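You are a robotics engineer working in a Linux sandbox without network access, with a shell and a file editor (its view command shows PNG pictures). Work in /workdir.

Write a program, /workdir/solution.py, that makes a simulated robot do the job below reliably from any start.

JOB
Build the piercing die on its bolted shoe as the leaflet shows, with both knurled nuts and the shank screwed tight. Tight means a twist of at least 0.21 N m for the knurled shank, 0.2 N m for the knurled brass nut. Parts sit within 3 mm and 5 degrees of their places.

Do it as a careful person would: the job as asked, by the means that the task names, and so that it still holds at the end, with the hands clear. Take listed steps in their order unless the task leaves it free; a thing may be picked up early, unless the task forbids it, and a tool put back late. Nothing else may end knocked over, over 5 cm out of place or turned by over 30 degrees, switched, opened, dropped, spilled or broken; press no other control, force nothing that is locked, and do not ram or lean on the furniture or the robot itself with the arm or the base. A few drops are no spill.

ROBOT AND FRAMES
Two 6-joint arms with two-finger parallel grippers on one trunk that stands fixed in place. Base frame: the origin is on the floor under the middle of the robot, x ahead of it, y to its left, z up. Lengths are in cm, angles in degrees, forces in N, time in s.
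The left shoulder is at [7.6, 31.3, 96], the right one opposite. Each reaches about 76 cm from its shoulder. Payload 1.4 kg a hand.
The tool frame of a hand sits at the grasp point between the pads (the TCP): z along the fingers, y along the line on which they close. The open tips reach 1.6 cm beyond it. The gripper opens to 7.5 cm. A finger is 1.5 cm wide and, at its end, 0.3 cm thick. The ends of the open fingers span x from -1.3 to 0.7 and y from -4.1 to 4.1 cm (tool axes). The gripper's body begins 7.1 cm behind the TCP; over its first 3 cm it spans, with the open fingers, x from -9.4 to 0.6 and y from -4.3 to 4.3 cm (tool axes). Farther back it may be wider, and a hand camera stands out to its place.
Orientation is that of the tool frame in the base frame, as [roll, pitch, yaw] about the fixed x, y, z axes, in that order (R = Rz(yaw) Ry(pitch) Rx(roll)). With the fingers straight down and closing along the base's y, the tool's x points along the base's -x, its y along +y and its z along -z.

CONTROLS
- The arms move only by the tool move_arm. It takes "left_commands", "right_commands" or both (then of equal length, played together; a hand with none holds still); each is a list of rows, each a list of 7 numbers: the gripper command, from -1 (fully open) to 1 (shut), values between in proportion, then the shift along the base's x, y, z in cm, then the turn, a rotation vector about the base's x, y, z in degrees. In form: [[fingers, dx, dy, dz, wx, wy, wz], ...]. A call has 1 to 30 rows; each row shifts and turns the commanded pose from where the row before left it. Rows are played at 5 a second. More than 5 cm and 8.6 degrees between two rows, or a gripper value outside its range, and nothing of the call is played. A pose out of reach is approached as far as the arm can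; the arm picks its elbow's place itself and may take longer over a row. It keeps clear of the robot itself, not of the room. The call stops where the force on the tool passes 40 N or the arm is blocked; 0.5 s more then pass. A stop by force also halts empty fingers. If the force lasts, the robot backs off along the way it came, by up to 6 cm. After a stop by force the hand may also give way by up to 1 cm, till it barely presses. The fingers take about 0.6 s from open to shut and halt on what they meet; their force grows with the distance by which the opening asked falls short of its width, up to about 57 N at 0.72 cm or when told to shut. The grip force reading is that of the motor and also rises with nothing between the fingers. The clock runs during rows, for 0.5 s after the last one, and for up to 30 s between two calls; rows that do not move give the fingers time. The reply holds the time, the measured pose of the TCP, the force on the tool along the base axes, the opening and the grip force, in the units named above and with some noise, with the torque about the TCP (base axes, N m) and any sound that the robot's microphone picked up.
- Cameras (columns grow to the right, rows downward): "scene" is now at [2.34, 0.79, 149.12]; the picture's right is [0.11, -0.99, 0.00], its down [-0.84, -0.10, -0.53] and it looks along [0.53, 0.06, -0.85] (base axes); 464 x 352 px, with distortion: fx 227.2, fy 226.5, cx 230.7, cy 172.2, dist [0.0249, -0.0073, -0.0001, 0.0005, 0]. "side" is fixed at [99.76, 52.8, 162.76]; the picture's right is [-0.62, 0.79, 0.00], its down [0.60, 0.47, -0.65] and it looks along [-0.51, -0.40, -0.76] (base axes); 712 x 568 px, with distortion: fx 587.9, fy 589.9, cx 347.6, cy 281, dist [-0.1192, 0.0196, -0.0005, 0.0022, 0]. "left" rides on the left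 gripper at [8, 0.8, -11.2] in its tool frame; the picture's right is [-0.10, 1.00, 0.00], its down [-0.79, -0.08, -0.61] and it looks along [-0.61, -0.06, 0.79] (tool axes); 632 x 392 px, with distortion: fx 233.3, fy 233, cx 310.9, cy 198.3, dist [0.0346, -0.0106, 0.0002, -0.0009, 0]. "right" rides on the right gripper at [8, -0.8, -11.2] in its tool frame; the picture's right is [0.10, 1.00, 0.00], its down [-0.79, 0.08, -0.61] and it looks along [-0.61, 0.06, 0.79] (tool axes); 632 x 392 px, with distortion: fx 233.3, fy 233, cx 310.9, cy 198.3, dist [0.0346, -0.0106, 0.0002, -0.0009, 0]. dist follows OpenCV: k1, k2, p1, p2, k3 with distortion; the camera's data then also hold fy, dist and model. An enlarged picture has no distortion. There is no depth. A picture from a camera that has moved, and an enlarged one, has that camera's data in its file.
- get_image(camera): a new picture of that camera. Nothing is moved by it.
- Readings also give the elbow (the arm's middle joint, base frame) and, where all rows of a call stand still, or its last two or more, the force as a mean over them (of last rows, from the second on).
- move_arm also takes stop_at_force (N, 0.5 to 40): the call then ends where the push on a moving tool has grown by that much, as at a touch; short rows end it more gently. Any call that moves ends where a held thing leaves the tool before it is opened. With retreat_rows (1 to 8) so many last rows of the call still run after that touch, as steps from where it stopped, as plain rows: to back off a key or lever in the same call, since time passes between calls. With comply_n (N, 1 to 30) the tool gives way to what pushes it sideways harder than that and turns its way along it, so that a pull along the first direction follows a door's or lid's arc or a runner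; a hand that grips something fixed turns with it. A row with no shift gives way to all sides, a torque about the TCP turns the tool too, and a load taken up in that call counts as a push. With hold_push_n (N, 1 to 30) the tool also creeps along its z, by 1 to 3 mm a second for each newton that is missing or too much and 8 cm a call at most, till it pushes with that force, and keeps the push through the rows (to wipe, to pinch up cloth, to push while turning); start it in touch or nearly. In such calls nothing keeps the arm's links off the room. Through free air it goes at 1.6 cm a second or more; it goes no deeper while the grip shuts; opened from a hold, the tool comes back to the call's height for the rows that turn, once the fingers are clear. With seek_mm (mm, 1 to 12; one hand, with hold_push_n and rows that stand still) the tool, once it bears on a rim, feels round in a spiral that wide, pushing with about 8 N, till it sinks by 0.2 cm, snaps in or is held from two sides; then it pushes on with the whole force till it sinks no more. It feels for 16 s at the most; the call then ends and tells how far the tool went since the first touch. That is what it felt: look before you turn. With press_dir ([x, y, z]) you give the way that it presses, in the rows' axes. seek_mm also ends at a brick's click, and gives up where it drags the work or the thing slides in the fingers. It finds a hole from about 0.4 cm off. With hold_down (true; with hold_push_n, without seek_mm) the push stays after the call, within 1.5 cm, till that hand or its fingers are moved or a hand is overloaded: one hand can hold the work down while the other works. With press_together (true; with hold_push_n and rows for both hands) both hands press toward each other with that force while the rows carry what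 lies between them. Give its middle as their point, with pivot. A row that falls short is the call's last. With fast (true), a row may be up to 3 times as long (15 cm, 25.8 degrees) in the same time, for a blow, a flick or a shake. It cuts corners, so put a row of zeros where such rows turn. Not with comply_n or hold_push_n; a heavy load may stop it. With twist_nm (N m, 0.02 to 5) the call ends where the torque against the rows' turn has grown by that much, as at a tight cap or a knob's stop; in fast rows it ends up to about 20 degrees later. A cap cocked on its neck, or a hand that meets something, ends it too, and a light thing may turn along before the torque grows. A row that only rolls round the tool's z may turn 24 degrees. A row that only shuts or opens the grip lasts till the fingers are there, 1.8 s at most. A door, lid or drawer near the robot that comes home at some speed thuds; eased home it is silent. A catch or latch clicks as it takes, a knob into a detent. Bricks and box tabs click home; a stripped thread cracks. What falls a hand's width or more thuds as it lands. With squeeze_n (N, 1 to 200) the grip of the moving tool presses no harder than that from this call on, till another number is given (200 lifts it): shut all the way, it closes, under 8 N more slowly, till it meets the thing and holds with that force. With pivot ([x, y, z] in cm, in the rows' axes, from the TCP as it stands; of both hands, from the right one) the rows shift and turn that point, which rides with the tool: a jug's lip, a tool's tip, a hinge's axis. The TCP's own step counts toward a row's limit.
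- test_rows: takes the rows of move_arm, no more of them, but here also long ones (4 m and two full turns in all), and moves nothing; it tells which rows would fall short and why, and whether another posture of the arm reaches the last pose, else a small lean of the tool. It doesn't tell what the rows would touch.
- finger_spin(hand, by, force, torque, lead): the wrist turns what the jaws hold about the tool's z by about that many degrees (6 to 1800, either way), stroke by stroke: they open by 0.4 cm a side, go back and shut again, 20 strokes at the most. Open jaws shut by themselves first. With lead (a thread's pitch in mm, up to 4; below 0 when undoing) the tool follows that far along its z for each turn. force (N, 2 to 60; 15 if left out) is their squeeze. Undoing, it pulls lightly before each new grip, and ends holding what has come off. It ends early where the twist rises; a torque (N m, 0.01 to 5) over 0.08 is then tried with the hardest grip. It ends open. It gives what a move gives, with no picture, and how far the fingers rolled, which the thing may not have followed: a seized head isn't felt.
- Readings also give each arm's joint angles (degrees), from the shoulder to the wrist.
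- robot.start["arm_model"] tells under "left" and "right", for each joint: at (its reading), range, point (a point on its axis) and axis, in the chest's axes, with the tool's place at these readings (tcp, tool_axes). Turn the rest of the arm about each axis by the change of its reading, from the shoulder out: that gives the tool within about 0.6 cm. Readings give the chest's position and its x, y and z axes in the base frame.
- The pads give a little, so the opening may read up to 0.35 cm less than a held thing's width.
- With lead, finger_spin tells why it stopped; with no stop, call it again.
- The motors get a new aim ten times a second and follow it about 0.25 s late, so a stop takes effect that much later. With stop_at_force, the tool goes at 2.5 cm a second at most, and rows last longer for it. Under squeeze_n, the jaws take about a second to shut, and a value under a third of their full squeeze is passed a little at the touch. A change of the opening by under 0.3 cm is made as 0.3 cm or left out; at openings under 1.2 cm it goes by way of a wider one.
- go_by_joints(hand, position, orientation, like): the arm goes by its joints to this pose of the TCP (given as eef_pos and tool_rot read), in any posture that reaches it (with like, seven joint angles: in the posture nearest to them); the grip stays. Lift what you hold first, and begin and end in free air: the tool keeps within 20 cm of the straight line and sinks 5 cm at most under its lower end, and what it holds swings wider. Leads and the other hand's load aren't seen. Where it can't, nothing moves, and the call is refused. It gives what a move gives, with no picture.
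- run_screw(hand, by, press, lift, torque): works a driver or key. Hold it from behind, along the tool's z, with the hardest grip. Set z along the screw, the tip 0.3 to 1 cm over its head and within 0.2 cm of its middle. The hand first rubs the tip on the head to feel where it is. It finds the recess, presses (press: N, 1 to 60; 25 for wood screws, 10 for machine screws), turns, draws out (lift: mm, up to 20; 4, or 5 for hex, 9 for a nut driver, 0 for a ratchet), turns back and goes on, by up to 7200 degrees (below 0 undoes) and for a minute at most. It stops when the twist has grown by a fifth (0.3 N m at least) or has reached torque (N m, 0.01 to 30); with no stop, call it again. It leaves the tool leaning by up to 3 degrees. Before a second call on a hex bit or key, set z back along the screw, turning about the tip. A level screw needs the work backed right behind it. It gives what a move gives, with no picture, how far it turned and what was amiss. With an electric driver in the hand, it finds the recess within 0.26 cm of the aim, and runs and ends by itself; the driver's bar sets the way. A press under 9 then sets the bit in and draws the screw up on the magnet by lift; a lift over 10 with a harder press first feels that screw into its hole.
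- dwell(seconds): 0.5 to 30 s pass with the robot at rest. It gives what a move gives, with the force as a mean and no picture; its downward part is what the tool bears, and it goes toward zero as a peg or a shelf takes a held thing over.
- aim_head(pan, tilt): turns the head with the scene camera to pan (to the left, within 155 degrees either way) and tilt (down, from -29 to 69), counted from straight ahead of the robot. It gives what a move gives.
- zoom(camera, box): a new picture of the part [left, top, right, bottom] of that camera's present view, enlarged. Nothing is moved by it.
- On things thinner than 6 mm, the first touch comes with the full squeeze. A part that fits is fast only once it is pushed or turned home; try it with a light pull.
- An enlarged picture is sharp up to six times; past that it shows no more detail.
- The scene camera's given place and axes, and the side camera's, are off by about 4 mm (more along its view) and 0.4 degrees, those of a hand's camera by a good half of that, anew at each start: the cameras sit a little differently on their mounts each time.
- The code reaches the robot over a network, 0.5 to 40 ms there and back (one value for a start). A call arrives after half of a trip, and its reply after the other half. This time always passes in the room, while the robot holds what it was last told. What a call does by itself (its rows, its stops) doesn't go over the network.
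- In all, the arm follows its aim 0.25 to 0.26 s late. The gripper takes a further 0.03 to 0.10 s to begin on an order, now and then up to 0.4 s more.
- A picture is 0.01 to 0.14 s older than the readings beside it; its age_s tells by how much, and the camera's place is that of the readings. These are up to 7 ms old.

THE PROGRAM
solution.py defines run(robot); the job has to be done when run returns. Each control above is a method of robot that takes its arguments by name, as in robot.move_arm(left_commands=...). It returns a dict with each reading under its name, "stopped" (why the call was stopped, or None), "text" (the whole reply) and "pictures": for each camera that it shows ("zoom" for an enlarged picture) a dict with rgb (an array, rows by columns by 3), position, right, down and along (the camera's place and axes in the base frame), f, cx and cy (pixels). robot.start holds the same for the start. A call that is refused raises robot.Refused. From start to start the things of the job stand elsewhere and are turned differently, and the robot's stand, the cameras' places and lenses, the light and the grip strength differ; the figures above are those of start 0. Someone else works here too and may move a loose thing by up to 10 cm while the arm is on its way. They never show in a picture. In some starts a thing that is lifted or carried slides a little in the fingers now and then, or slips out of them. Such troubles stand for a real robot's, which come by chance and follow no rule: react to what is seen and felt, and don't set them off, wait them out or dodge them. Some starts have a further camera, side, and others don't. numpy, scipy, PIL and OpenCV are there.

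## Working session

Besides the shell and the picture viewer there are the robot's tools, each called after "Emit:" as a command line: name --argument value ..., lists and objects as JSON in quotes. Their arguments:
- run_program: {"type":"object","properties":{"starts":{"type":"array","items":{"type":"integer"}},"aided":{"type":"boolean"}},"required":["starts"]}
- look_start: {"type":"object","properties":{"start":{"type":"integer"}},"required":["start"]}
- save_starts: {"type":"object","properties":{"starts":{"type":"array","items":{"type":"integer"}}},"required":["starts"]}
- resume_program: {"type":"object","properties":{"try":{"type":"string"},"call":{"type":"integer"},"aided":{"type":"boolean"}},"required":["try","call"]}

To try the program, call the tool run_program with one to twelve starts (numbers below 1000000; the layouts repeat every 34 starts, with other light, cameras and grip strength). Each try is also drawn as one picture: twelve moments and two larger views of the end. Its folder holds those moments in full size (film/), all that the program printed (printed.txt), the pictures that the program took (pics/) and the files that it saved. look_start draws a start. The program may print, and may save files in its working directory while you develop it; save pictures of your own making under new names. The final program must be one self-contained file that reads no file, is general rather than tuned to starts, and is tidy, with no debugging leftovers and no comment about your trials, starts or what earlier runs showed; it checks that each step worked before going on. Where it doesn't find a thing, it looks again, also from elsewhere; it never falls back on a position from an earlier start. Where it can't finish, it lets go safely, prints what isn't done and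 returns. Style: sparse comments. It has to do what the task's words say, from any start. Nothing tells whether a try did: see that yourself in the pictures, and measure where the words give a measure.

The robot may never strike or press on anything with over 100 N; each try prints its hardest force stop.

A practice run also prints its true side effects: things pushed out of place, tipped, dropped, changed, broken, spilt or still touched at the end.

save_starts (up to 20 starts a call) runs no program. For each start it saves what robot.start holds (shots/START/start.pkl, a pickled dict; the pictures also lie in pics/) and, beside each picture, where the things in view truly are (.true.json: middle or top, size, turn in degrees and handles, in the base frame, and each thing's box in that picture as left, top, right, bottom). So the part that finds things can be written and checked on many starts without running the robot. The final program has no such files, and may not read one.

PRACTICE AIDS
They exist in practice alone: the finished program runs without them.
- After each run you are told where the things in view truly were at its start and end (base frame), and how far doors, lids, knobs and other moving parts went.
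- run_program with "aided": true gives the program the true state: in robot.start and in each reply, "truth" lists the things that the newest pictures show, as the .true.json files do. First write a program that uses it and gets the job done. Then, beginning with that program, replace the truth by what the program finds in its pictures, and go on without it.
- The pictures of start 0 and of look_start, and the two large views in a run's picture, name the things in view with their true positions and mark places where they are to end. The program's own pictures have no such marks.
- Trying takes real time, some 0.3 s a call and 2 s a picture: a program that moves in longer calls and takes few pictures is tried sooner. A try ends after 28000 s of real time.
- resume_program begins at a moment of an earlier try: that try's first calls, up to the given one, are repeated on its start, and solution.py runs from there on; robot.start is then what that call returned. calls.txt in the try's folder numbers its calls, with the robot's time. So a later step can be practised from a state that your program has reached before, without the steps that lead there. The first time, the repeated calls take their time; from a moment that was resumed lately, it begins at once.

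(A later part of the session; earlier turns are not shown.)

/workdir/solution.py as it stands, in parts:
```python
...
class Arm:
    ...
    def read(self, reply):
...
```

```bash
cd /workdir; cat src/f_plan.py; cat tools/build.py tools/tr.py tools/ed.py tools/lib.py
```

```text
# ---------------------------------------------------------------- planning

MARGINS = (0, .2, .4, .6, 1., 1.6, 2.4)
TIGHTNESS = np.array([np.inf, 10, 5, 2.5, 1.3, .5, .15, 0])
EYE = np.array([8, 0, -11.2])
DETOUR = 3.5

# One carry: the part is taken at the pose `start`, with the tool at `grasp` in its frame, and brought to the pose `end`.
Carry = namedtuple('Carry', 'cost arm grasp start end final')


def spaced(a, b, step):
    return np.linspace(a, b, int((b - a) / step) + 2)


@lru_cache
def hand_cloud(opening):
    """Points on the hand, its camera and the wrist (tool frame), and the room that each should keep beneath it."""
    points = []
    for z in (1.6, 1.2, .6, -.2, -1.3, -2.3, -3.3, -4.2, -5, -5.8):
        xs = spaced(Finger.back(z) + .05, .6, .5 if z > 0 else 1.1)
        points += [(x, side * (opening / 2 + u), z) for x in xs for u in (0, Finger.thickness(z)) for side in (1, -1)]
    half = max(4.6, opening / 2 + 3.2)
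    points += [(x, y, -6.1) for x in spaced(-9.8, 1, 1.4) for y in spaced(-half, half, 1.4)]
    points += [(x, y, -8.8) for x in (-9.8, 1) for y in spaced(-half, half, 1.4)]
    points += [(x, y, z) for x, z in ((3, -12), (5, -11.5), (7, -10.3), (8.5, -10.3), (9.6, -11.5), (9.6, -13.5)) for y in (-2, 0, 2)]
    points += [(7.5 * np.cos(a) - 4.4, 7.5 * np.sin(a), z) for a in np.arange(0, 6.2, .4) for z in (-15, -22)]
    points = np.array(points)
    return points, .02 + .055 * (TIP - points[:, 2])


def placed(T, P):
    return P @ np.swapaxes(T[..., :3, :3], -1, -2) + T[..., None, :3, 3]


class Room:
    """Height maps of the things on the table, widened by each margin."""

    def __init__(self, bodies):
        heights = relief(bodies)
        (x0, x1), (y0, y1) = cells(np.array([[-10, -41], [14, 41.]]))
        heights[x0:x1, y0:y1] = 92
        self.maps = [cv2.dilate(heights, disc(margin / CELL)) for margin in MARGINS]

    def gap(self, P, margin=-1):
        return P[..., 2] - self.maps[margin][cells(P)]

    def clearance(self, T, opening):
        """How many of the margins the hand keeps in each of the poses T."""
        cloud, sink = hand_cloud(round(opening, 1))
        kept = np.zeros(len(T), int)
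        for first in range(0, len(T), 500):
            rows = np.arange(first, min(first + 500, len(T)))
            P = placed(T[rows], cloud)
            at, z = np.ravel_multi_index(cells(P), CELLS), P[..., 2] - sink
            for k in reversed(range(len(MARGINS))):
                free = (z > self.maps[k].take(at)).all(1)
                kept[rows[free]] = k + 1
                rows, at, z = rows[~free], at[~free], z[~free]
        return kept

    def hidden(self, T, point):
        """The share of the way from a point to the hand's camera that is barred."""
        way = placed(T, EYE[None]) - point
        return (self.gap(point + np.linspace(.12, .8, 14)[:, None] * way, 1) < 0).mean(-1)


def upright_grasp(shape, tilt):
    cross, sine = np.clip(tilt / 45, -.3, .42), np.sin(np.radians(tilt))
    height = shape.grip.tip + max((.6 - cross) * sine, -(.55 + cross) * sine)
    return frame(height * Z) @ hinge(1, -tilt) @ DOWN @ frame((-cross, 0, -TIP))


def cross_grasp(shape, tilt):
    """A hold on a turned part that lies on its side."""
    grip = shape.grip
    height = max((grip.low + grip.high) / 2, grip.high - 1.3)
    bite = min(.8, apply(shape.lying, height * Z)[2] - .35)
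    return frame(height * Z) @ hinge(1, -tilt) @ DOWN @ frame((.1 * bite, 0, bite - TIP))


def grasps_of(shape, fallen):
    grasps = [upright_grasp(shape, tilt) for tilt in range(-30, 51, 5)]
    # The camera has to see past the block to the end of the shoe, and both ends of the holder.
    if shape is BLOCK:
        grasps = [shifted(G, -2 * X) for G in grasps]
    if shape is HOLDER:
        grasps = [hinge(2, yaw) @ G for yaw in range(45, 136, 15) for G in grasps]
    if fallen:
        grasps += [cross_grasp(shape, side * tilt) for tilt in range(35, 146, 5) for side in (1, -1)]
    cloud, sink = hand_cloud(round(shape.grip.width + 1.2, 1))
    body = Shape('', [Round([(0, shape.grip.width / 2), (shape.high[2], shape.grip.width / 2)])]) if shape.round else shape
    return np.array([G for G in grasps if (body.distance(apply(G, cloud)) > sink).all()])


def is_lying(pose):
    return abs(pose[2, 2]) < .6


def equivalents(shape, pose):
    """The poses that look like this one and in which the fingers close level."""
    if not shape.round:
        return pose @ hinge(2, np.array([0, 180]))
    if is_lying(pose):
        poses = frame(pose[:3, 3], swing(X, pose[:3, 2] * (1, 1, 0)) @ turn(Y * angle(Z, pose[:3, 2]))) @ hinge(2, np.array([0, 180]))
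    else:
        poses = frame(pose[:3, 3], None if pose[2, 2] > 0 else turn(180 * Y)) @ hinge(2, np.arange(0, 360, 12))
    if shape in REVERSIBLE:
        poses = np.concatenate([poses, poses @ frame(shape.high[2] * Z) @ hinge(1, 180)])
        poses = poses[poses[:, 2, 2] > -.6]
    return poses


class Station:
    """A place where a part is taken or set down, with the cost of each arm and grasp there."""

    def __init__(self, room, arms, shape, grasps, poses, spare, rise, easy_tilt=30, extra=0.0, sight=None):
        self.poses = poses
        T = poses[:, None] @ grasps
        tilt = np.degrees(np.arccos(np.clip(-T[..., 2, 2], -1, 1)))
        cost = np.full((len(arms),) + tilt.shape, np.inf)
        for k, arm in enumerate(arms):
            low, high = arm.joints_for(T), arm.joints_for(shifted(T, rise * Z))
            room_left = np.minimum(slack(low), slack(high))
            strain = 3 * np.maximum(1 - room_left / 10, 0) ** 2 + np.maximum(45 - low[..., 2], 0) / 15
            cost[k] = np.where((room_left > 0) & (tilt < 62), strain + (tilt / easy_tilt) ** 2, np.inf)
        some = np.isfinite(cost).any(0)
        sight = apply(poses[0], (0, 0, shape.high[2] / 2)) if sight is None else sight
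        cost[:, some] += (TIGHTNESS[room.clearance(T[some], min(shape.grip.width + spare, WIDEST))]
                          + np.minimum(12 * room.hidden(shifted(T[some], 2 * Z), sight), 3))
        cost += np.reshape(extra, (-1, 1))
        self.cost, self.best = cost.min(1), cost.argmin(1)


def free_spots(room, corners, shape, start):
    """Open places on the table: the best of each strip in front of the robot, and one near the part."""
    P = np.stack(np.meshgrid(np.arange(26, 48, 1.), np.arange(-50, 51, 1.), TABLE + .3), -1).reshape(-1, 3)
    reach = cv2.distanceTransform((room.maps[0] < TABLE + .1).astype(np.uint8), cv2.DIST_L2, 5)[cells(P)] * CELL
    reach = np.minimum(reach, [inland(corners, p) - 2 for p in P])
    merit = np.minimum(reach, 11) - .03 * abs(P[:, 0] - 38) - .01 * norm(P - start)
    picks = [np.argmax(np.where(abs(P[:, 1] - y) <= 8, merit, -99)) for y in (-40, -24, -8, 8, 24, 40)]
    return [P[k] - .3 * Z for k in picks if reach[k] > 2.5]


def relay_stations(room, corners, arms, body, grasps):
    shape, stations = body.shape, []
    for spot in free_spots(room, corners, shape, body.middle):
        rests = [shifted(rest, spot) for rest in ([flat(0, 0, 0, yaw) for yaw in range(0, 180, 15)] if not shape.round else [
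            flat(0, 0, 0, yaw) @ shape.lying for yaw in range(0, 360, 30)] if body.axis[2] < .6 else [])]
        for rest in rests:
            P = apply(rest, shape.skin[:200])
            if room.maps[4][cells(P)].max() < TABLE + .1 and min(inland(corners, p) for p in P[:20]) > 3:
                stations.append(Station(room, arms, shape, grasps, equivalents(shape, rest), 1.2, 5))
        if shape.round and shape not in UNSTEADY:
            leans = [0] + ([8, -8, 16, -16] if body.axis[2] < .6 and shape is SHANK else [])
            poses = [equivalents(shape, frame(spot + Z * shape.high[0] * np.sin(np.radians(abs(lean))))) @ hinge(1, lean) for lean in leans]
            extra = np.repeat(np.square(leans) / 100, len(poses[0]))
            stations.append(Station(room, arms, shape, grasps, np.concatenate(poses), 1.2, 5, extra=extra))
    return stations


def plan_carry(room, corners, arms, body, goal=None, shunned=()):
    """The first carry of the cheapest way to bring a part to a goal station, or else to any open place."""
    shape = body.shape
    grasps = grasps_of(shape, body.axis[2] < .6)
    start = Station(room, arms, shape, grasps, equivalents(shape, body.pose), 1.2, 5)
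    for arm, grasp in shunned:
        start.cost[arms.index(arm)] += 3 * (norm((grasps - grasp).reshape(-1, 16)) < .6)
    end = goal(grasps) if goal else None

    def link(a, b, rest=0.0):
        total = a.cost + b.cost
        k, g = np.unravel_index(total.argmin(), total.shape)
        return Carry(total[k, g] + rest, arms[k], grasps[g], a.poses[a.best[k, g]], b.poses[b.best[k, g]], b is end)

    options = [link(start, end)] if end else []
    if not end or options[0].cost > start.cost.min() + end.cost.min() + DETOUR:
        relays = relay_stations(room, corners, arms, body, grasps)
        rests = np.array([DETOUR + link(relay, end).cost if end else 0.0 for relay in relays])
        if end and relays:
            costs = np.array([relay.cost.ravel() for relay in relays])
            hops = np.array([(costs + cost).min(1) for cost in costs]) + DETOUR
            for _ in range(2):
                rests = np.minimum(rests, (hops + rests).min(1))
        options += [link(start, relay, rest) for relay, rest in zip(relays, rests)]
    best = min(options, key=lambda carry: carry.cost, default=None)
    return best if best and np.isfinite(best.cost) else None


def lifted(arm, q, level, inward=0.0):
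    """The joints with the tool raised to a level: straight up as far as they reach, then by the shoulder."""
    T = arm.pose_at(q)
    out = (T[:3, 3] - base_of(arm.side)) * (1, 1, 0)
    way = Z * max(level - T[2, 3], 0) - unit(out) * np.clip(norm(out) - 35, 0, inward)
    for step in arm.joints_for(np.array([shifted(T, way * share) for share in np.linspace(.1, 1, 10)])):
        if slack(step) < min(slack(q), 0) - .5:
            break
        q = step
    return q - np.eye(6)[1] * np.degrees(max(level - arm.pose_at(q)[2, 3], 0) / norm(out))


def route(room, arm, goal, opening):
    """Corners in joint space of the lowest way to a goal on which the hand and its load stay well clear."""
    cloud, sink = hand_cloud(round(opening, 1))
    if arm.held:
        load = apply(arm.in_hand, arm.held.shape.skin[:200])
        cloud, sink = np.vstack([cloud, load]), np.r_[sink, np.zeros(len(load))]
    options = []
    lowest = min(arm.pose[2, 3], arm.pose_at(goal)[2, 3])
    for inward in (0, 10):
        for level in np.arange(lowest, 109, 2.):
            corners = [arm.q, lifted(arm, arm.q, level, inward), lifted(arm, goal, level, inward), goal]
            across = np.linspace(*corners[1:3], int(abs(corners[2] - corners[1]).max() / 2.5) + 2)
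            ends = np.vstack([np.linspace(*corners[:2], 5), np.linspace(*corners[2:], 5)])
            lack = max(2 - (room.gap(placed(arm.pose_at(across), cloud)) - sink).min(), 0)
            lack += max(-(room.gap(placed(arm.pose_at(ends), cloud), 2) - sink).min(), 0)
            options.append((round(lack, 1), len(options), corners))
            if lack == 0:
                return corners
    return min(options)[2]


def seat_station(room, arms, seat, pose):
    """The station at a seat, whose pose is given, as a function of the grasps."""
    poses = equivalents(seat.shape, shifted(pose, seat.drop * Z))
    rise = seat.entry - seat.z - seat.drop + 2
    return lambda grasps: Station(room, arms, seat.shape, grasps, poses, .7, rise, 4 if seat.shape in (NUT, SHANK) else 20, sight=pose[:3, 3] + Z * (seat.entry - seat.z + .5))
import glob,sys,re
mode=sys.argv[1] if len(sys.argv)>1 else 'dev'
parts=[f for f in sorted(glob.glob('/workdir/src/[a-w]_*.py'))]
txt=''.join(open(f).read() for f in parts)
if mode=='final':
    txt=''.join(l for l in txt.splitlines(True) if not l.rstrip().endswith('# dev'))
else:
    txt+=open('/workdir/src/dev_main.py').read()
    if mode!='dev': txt+=open('/workdir/src/%s.py'%mode).read()
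open('/workdir/solution.py','w').write(txt);compile(txt,'solution.py','exec');print(len(txt.splitlines()),'lines')
import sys;sys.path.insert(0,'/workdir/tools')
from common import *
run=sys.argv[1];fs=[f for a in sys.argv[2:] for f in sorted(glob.glob('/workdir/runs/%s/tr/%04d_*.jpg'%((a.split(':')[0],int(a.split(':')[1])) if ':' in a else (run,int(a)))))]
print([f.split('/')[-1] for f in fs]);montage([cv2.imread(f)[...,::-1] for f in fs],2,sc=float(os.environ.get('SC',1)))
def sub(path,*pairs):
    path='/workdir/src/'+path;s=open(path).read()
    for a,b in pairs:
        assert s.count(a)==1,(path,a,s.count(a));s=s.replace(a,b)
    open(path,'w').write(s)
def between(path,a,b,new):
    path='/workdir/src/'+path;s=open(path).read();assert s.count(a)==1,(a,s.count(a));i=s.index(a);j=s.index(b,i+1) if b else len(s)
    open(path,'w').write(s[:i]+new+s[j:])
import sys,time;sys.path.insert(0,'/workdir/tools')
from common import *
for _f in sorted(glob.glob('/workdir/src/[a-w]_*.py')): exec(compile(open(_f).read(),_f,'exec'))
def overlay(view,bodies,others=(),sc=1,labels=None):
    im=cv2.resize(view.rgb,None,fx=sc,fy=sc,interpolation=cv2.INTER_CUBIC) if sc!=1 else view.rgb.copy()
    for k,b in enumerate(bodies):
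        P,_=outline(view,b,list(bodies)+list(others),3)
        for u,v in (view.project(apply(b.pose,P))+.5)*sc-.5 if len(P) else []:
            im[int(round(v)),int(round(u))]=(255,0,255) if b.give is not None else (0,255,255)
        if labels: cv2.putText(im,labels[k],tuple(int(x) for x in view.project(b.middle)*sc+(12,-12)),0,.45,(255,255,255))
    return im
SH={s.name:s for s in (SHOE,RACK,LEAFLET,BLOCK,STRIPPER,HOLDER,BUTTON,PIN,SPACER,NUT,PILLAR,SPRING,BUSH,PUNCH,DISC,SHANK)}
def calib(items,make,D,names,reaches=(6,4,3,2,2,1.5,1.5),rest=None):
    """items: (view, body(loosened), others); make(D)->solids"""
    for reach in reaches:
        S=Shape('x',make(D));n=len(names);H=np.zeros((n,n));g=np.zeros(n)
        for v,b,oth in items:
            b.shape=S;refine([v],[b],oth,(reach,reach))
            step=2.5*norm(b.middle-v.eye)/v.f*1.00037
            eye=apply(inv(b.pose),v.eye)
            def pts(S): return [np.vstack(x) for x in zip(*[e for s in S for e in s.edges(eye,step)])]
            P,Dd=pts(S.solids);W=apply(b.pose,P)
            keep=~np.any([crosses(s,P,eye,-.015) for s in S.solids],0)&v.inside(v.project(W))
            for o in oth: keep&=~o.hides(W,v.eye,.1 if o.name=='hand' else -.015)
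            uv,nn=drawn(v,b,P,Dd);miss,w=v.nearest_edges(uv,nn,reach);w=w*keep/(1+(miss/max(.5,reach/3))**2)/3
            J=[]
            for k in range(6):
                d=np.zeros(6);d[k]=1e-3
                J.append(((v.project(apply(nudged(b.pose,d,apply(b.pose,b.pivot)),P))-uv)*nn).sum(1)/1e-3)
            for nm in names:
                d=dict(D);d[nm]+=1e-6;P2=pts(make(d))[0]
                J.append(((v.project(apply(b.pose,P2))-uv)*nn).sum(1)/1e-6 if P2.shape==P.shape else 0*miss)
            J=np.array(J).T;pr=np.linalg.inv(b.give);A=J.T@(J*w[:,None]);A[:6,:6]+=pr;r=J.T@(w*miss);r[:6]-=pr@offset(b)
            K=np.linalg.solve(A[:6,:6],A[:6,6:]);H+=A[6:,6:]-A[6:,:6]@K;g+=r[6:]-K.T@r[:6]
        d=np.linalg.solve(H+np.eye(n)*20,g)
        for nm,x in zip(names,d): D[nm]=float(D[nm]+x)
    sd=np.sqrt(np.diag(np.linalg.inv(H+np.eye(n))))
    print(len(items),' '.join('%s=%.3f(%.3f)'%(nm,D[nm],s) for nm,s in zip(names,sd)))
def nudge_to(v,b,others,reach,blur=1.5):
    P,Dd=outline(v,b,others,2.5)
    if len(P)<12: return 0
    uv,n=drawn(v,b,P,Dd);s,at=peak(slide(v.edges,uv,n,reach,blur))
    c=b.middle;b.pose=shifted(b.pose,v.on_level(v.project(c)+at-reach,c[2])-c);return s
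def note(*a): print(*a)
def trace(*a): pass
def load_trace(path):
    d=pickle.load(open(path,'rb'));T=d['pose']
    v=View(dict(rgb=cv2.imdecode(d['png'],1),f=d['f'],cx=d['centre'][0],cy=d['centre'][1],position=T[:3,3],right=T[:3,0],down=T[:3,1],along=T[:3,2]))
    def un(t):
        b=Body(hand_shape(t[5]) if t[0]=='hand' else SH[t[0]],t[1]);b.give,b.expected,b.pivot=t[2:5];return b
    return v,[un(t) for t in d['bodies']],[un(t) for t in d['others']]
```

```bash
cd /workdir; python3 tools/build.py x_try; wc -l solution.py; python3 -c "import ast;ast.parse(open('solution.py').read())"; rm -f resume.txt; nproc; free -m
```

```text
1799 lines
1799 solution.py
2
               total        used        free      shared  buff/cache   available
Mem:            3984         346        3642          13         217        3638
Swap:              0           0           0
```

Emit:
run_program --starts '[2,6,7,0]'

```text
start 2: the program ran to its end; ended at 511 s after 337 calls; force stops 0; side effects: none; picture: runs/011_start2/film.png
truly, at the start (base frame, cm): black die block middle [42.4, 44.4, 74.8], turned -84.0 degrees; yellow stripper plate middle [36.7, 24.9, 74.4], turned -117.0 degrees; short locating pin middle [34.6, 24.2, 75.8], turned 15.0 degrees; red punch holder middle [35.1, -9.6, 76.2], turned -73.0 degrees; black backing disc middle [26.8, -41.4, 74.4], turned -7.0 degrees; guide pillar middle [53.9, 36.9, 80.0], turned -86.0 degrees; steel die button middle [24.7, 1.2, 74.8], turned 108.0 degrees; green spacer middle [49.6, 44.9, 74.5], turned 100.0 degrees; blue die spring middle [46.2, -16.6, 76.6], turned 109.0 degrees; brass guide bush middle [55.6, -50.2, 75.2], turned 29.0 degrees; piercing punch middle [54.5, 27.4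, 77.2], turned -86.0 degrees; guide pillar middle [54.2, 31.9, 80.0], turned -86.0 degrees; steel die button middle [45.6, 18.7, 74.8], turned -39.0 degrees; green spacer middle [61.2, 39.0, 74.5], turned 97.0 degrees; blue die spring middle [50.0, -42.5, 76.6], turned 93.0 degrees; brass guide bush middle [51.9, -15.2, 75.2], turned 85.0 degrees
truly, at the end (base frame, cm): black die block middle [44.9, 0.0, 77.2], turned 90.0 degrees; yellow stripper plate middle [45.0, 0.1, 79.4], turned -91.0 degrees; short locating pin middle [44.9, 0.0, 77.9], turned 16.0 degrees; red punch holder middle [35.1, -9.6, 76.2], turned -73.0 degrees; black backing disc middle [26.8, -41.4, 74.4], turned -7.0 degrees; guide pillar middle [45.0, -8.5, 79.8], turned -127.0 degrees; steel die button middle [44.9, -1.6, 77.2], turned 147.0 degrees; green spacer middle [45.0, -3.9, 78.5], turned 85.0 degrees; blue die spring middle [46.2, -16.6, 76.6], turned 109.0 degrees; brass guide bush middle [55.6, -50.2, 75.2], turned 29.0 degrees; piercing punch middle [54.5, 27.4, 77.2], turned -86.0 degrees; guide pillar middle [54.2, 31.9, 80.0], turned -86.0 degrees; steel die button middle [45.0, 1.5, 77.2], turned -148.0 degrees; green spacer middle [45.0, 4.0, 78.5], turned 26.0 degrees; blue die spring middle [50.0, -42.5, 76.6], turned 93.0 degrees; brass guide bush middle [51.9, -15.2, 75.2], turned 85.0 degrees

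start 6: the program ran to its end; ended at 912 s after 636 calls; force stops 0; side effects: wj die bush0 is still touched; picture: runs/011_start6/film.png
truly, at the start (base frame, cm): black die block middle [46.1, 43.7, 74.8], turned 12.0 degrees; yellow stripper plate middle [36.2, 9.3, 74.4], turned -122.0 degrees; short locating pin middle [39.4, 35.9, 75.0], turned 125.0 degrees; red punch holder middle [30.6, -37.1, 76.2], turned 75.0 degrees; black backing disc middle [40.1, -56.1, 74.4], turned 16.0 degrees; guide pillar middle [52.9, 34.6, 80.0], turned -103.0 degrees; steel die button middle [49.5, 11.9, 74.8], turned -145.0 degrees; green spacer middle [32.9, 31.8, 74.5], turned 176.0 degrees; blue die spring middle [51.9, -42.5, 76.6], turned -123.0 degrees; brass guide bush middle [56.7, -28.2, 75.2], turned 31.0 degrees; piercing punch middle [50.7, 25.3, 77.2], turned -103.0 degrees; guide pillar middle [51.7, 29.7, 80.0], turned -103.0 degrees; steel die button middle [53.3, 6.0, 74.8], turned 83.0 degrees; green spacer middle [38.2, 29.2, 74.5], turned 29.0 degrees; blue die spring middle [34.6, -13.4, 76.6], turned -47.0 degrees; brass guide bush middle [41.5, -31.7, 75.2], turned -165.0 degrees
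truly, at the end (base frame, cm): black die block middle [45.0, -5.0, 77.2], turned -90.0 degrees; yellow stripper plate middle [45.0, -5.0, 79.5], turned -91.0 degrees; short locating pin middle [44.9, -4.9, 77.9], turned 29.0 degrees; red punch holder middle [30.9, -37.9, 76.2], turned 75.0 degrees; black backing disc middle [40.1, -56.1, 74.4], turned 16.0 degrees; guide pillar middle [45.0, -13.6, 79.8], turned -103.0 degrees; steel die button middle [44.9, -6.5, 77.2], turned 15.0 degrees; green spacer middle [45.0, -1.0, 78.5], turned -124.0 degrees; blue die spring middle [45.0, 3.4, 79.0], turned -38.0 degrees; brass guide bush middle [9.8, -53.8, 98.2], turned -42.0 degrees; piercing punch middle [50.7, 25.3, 77.2], turned -103.0 degrees; guide pillar middle [45.0, 3.5, 79.8], turned -129.0 degrees; steel die button middle [45.0, -3.4, 78.3], turned 55.0 degrees; green spacer middle [45.0, -9.0, 78.5], turned -42.0 degrees; blue die spring middle [45.0, -13.6, 79.0], turned -10.0 degrees; brass guide bush middle [45.0, -13.6, 82.8], turned -105.0 degrees

start 7: the program ran to its end; ended at 88 s after 84 calls; force stops 0; side effects: wj die block is still touched; picture: runs/011_start7/film.png
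truly, at the start (base frame, cm): black die block middle [34.9, -4.5, 74.8], turned -91.0 degrees; yellow stripper plate middle [33.4, 51.4, 74.4], turned 139.0 degrees; short locating pin middle [45.4, 19.1, 75.0], turned -113.0 degrees; red punch holder middle [29.6, -25.1, 76.2], turned -90.0 degrees; black backing disc middle [48.6, -29.4, 74.4], turned -174.0 degrees; guide pillar middle [50.3, 39.9, 80.0], turned -88.0 degrees; steel die button middle [35.5, 8.5, 74.8], turned -169.0 degrees; green spacer middle [25.0, 3.5, 74.5], turned -132.0 degrees; blue die spring middle [37.3, -17.3, 76.6], turned 12.0 degrees; brass guide bush middle [47.5, -22.1, 75.2], turned 75.0 degrees; piercing punch middle [50.6, 30.4, 77.2], turned -88.0 degrees; guide pillar middle [50.5, 34.9, 80.0], turned -88.0 degrees; steel die button middle [29.1, 25.3, 74.8], turned -128.0 degrees; green spacer middle [36.2, 36.0, 74.5], turned -158.0 degrees; blue die spring middle [59.2, -24.0, 76.6], turned 135.0 degrees; brass guide bush middle [55.3, -0.9, 75.2], turned 5.0 degrees
truly, at the end (base frame, cm): black die block middle [45.1, 5.0, 82.2], turned -90.0 degrees; yellow stripper plate middle [33.4, 51.4, 74.4], turned 139.0 degrees; short locating pin middle [45.4, 19.1, 75.0], turned -113.0 degrees; red punch holder middle [29.6, -25.1, 76.2], turned -90.0 degrees; black backing disc middle [48.6, -29.4, 74.4], turned -174.0 degrees; guide pillar middle [50.3, 39.9, 80.0], turned -88.0 degrees; steel die button middle [35.5, 8.5, 74.8], turned -169.0 degrees; green spacer middle [25.0, 3.5, 74.5], turned -132.0 degrees; blue die spring middle [37.3, -17.3, 76.6], turned 12.0 degrees; brass guide bush middle [47.5, -22.1, 75.2], turned 75.0 degrees; piercing punch middle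 [50.6, 30.4, 77.2], turned -88.0 degrees; guide pillar middle [50.5, 34.9, 80.0], turned -88.0 degrees; steel die button middle [29.1, 25.3, 74.8], turned -128.0 degrees; green spacer middle [36.2, 36.0, 74.5], turned -158.0 degrees; blue die spring middle [59.2, -24.0, 76.6], turned 135.0 degrees; brass guide bush middle [55.3, -0.9, 75.2], turned 5.0 degrees

start 0: the program ran to its end; ended at 217 s after 163 calls; force stops 0; side effects: none; picture: runs/011_start0/film.png
truly, at the start (base frame, cm): black die block middle [39.6, 14.4, 74.8], turned 116.0 degrees; yellow stripper plate middle [46.1, 53.4, 74.4], turned 68.0 degrees; short locating pin middle [39.2, 54.9, 75.0], turned -16.0 degrees; red punch holder middle [35.1, -9.7, 76.2], turned -91.0 degrees; black backing disc middle [63.9, -10.0, 74.4], turned 139.0 degrees; guide pillar middle [59.7, 52.3, 80.0], turned -73.0 degrees; steel die button middle [40.7, 2.4, 74.8], turned -55.0 degrees; green spacer middle [40.8, 28.4, 74.5], turned -131.0 degrees; blue die spring middle [52.2, -43.9, 76.6], turned -131.0 degrees; brass guide bush middle [63.4, -1.7, 75.2], turned 12.0 degrees; piercing punch middle [62.6, 43.2, 77.2], turned -73.0 degrees; guide pillar middle [61.2, 47.5, 80.0], turned -73.0 degrees; steel die button middle [49.8, 25.3, 74.8], turned 125.0 degrees; green spacer middle [45.4, 44.3, 74.5], turned 164.0 degrees; blue die spring middle [53.2, -17.2, 76.6], turned -121.0 degrees; brass guide bush middle [47.4, -32.6, 75.2], turned 93.0 degrees
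truly, at the end (base frame, cm): black die block middle [49.9, 10.0, 77.2], turned 90.0 degrees; yellow stripper plate middle [46.1, 53.4, 74.4], turned 68.0 degrees; short locating pin middle [42.1, 54.9, 75.0], turned -167.0 degrees; red punch holder middle [35.1, -9.7, 76.2], turned -91.0 degrees; black backing disc middle [63.9, -10.0, 74.4], turned 139.0 degrees; guide pillar middle [59.7, 52.3, 80.0], turned -73.0 degrees; steel die button middle [50.0, 8.4, 77.2], turned 170.0 degrees; green spacer middle [40.8, 28.4, 74.5], turned -131.0 degrees; blue die spring middle [52.2, -43.9, 76.6], turned -131.0 degrees; brass guide bush middle [63.4, -1.7, 75.2], turned 12.0 degrees; piercing punch middle [62.6, 43.2, 77.2], turned -73.0 degrees; guide pillar middle [61.2, 47.5, 80.0], turned -73.0 degrees; steel die button middle [49.9, 11.6, 77.2], turned -67.0 degrees; green spacer middle [45.4, 44.3, 74.5], turned 164.0 degrees; blue die spring middle [53.2, -17.2, 76.6], turned -121.0 degrees; brass guide bush middle [47.4, -32.6, 75.2], turned 93.0 degrees
```

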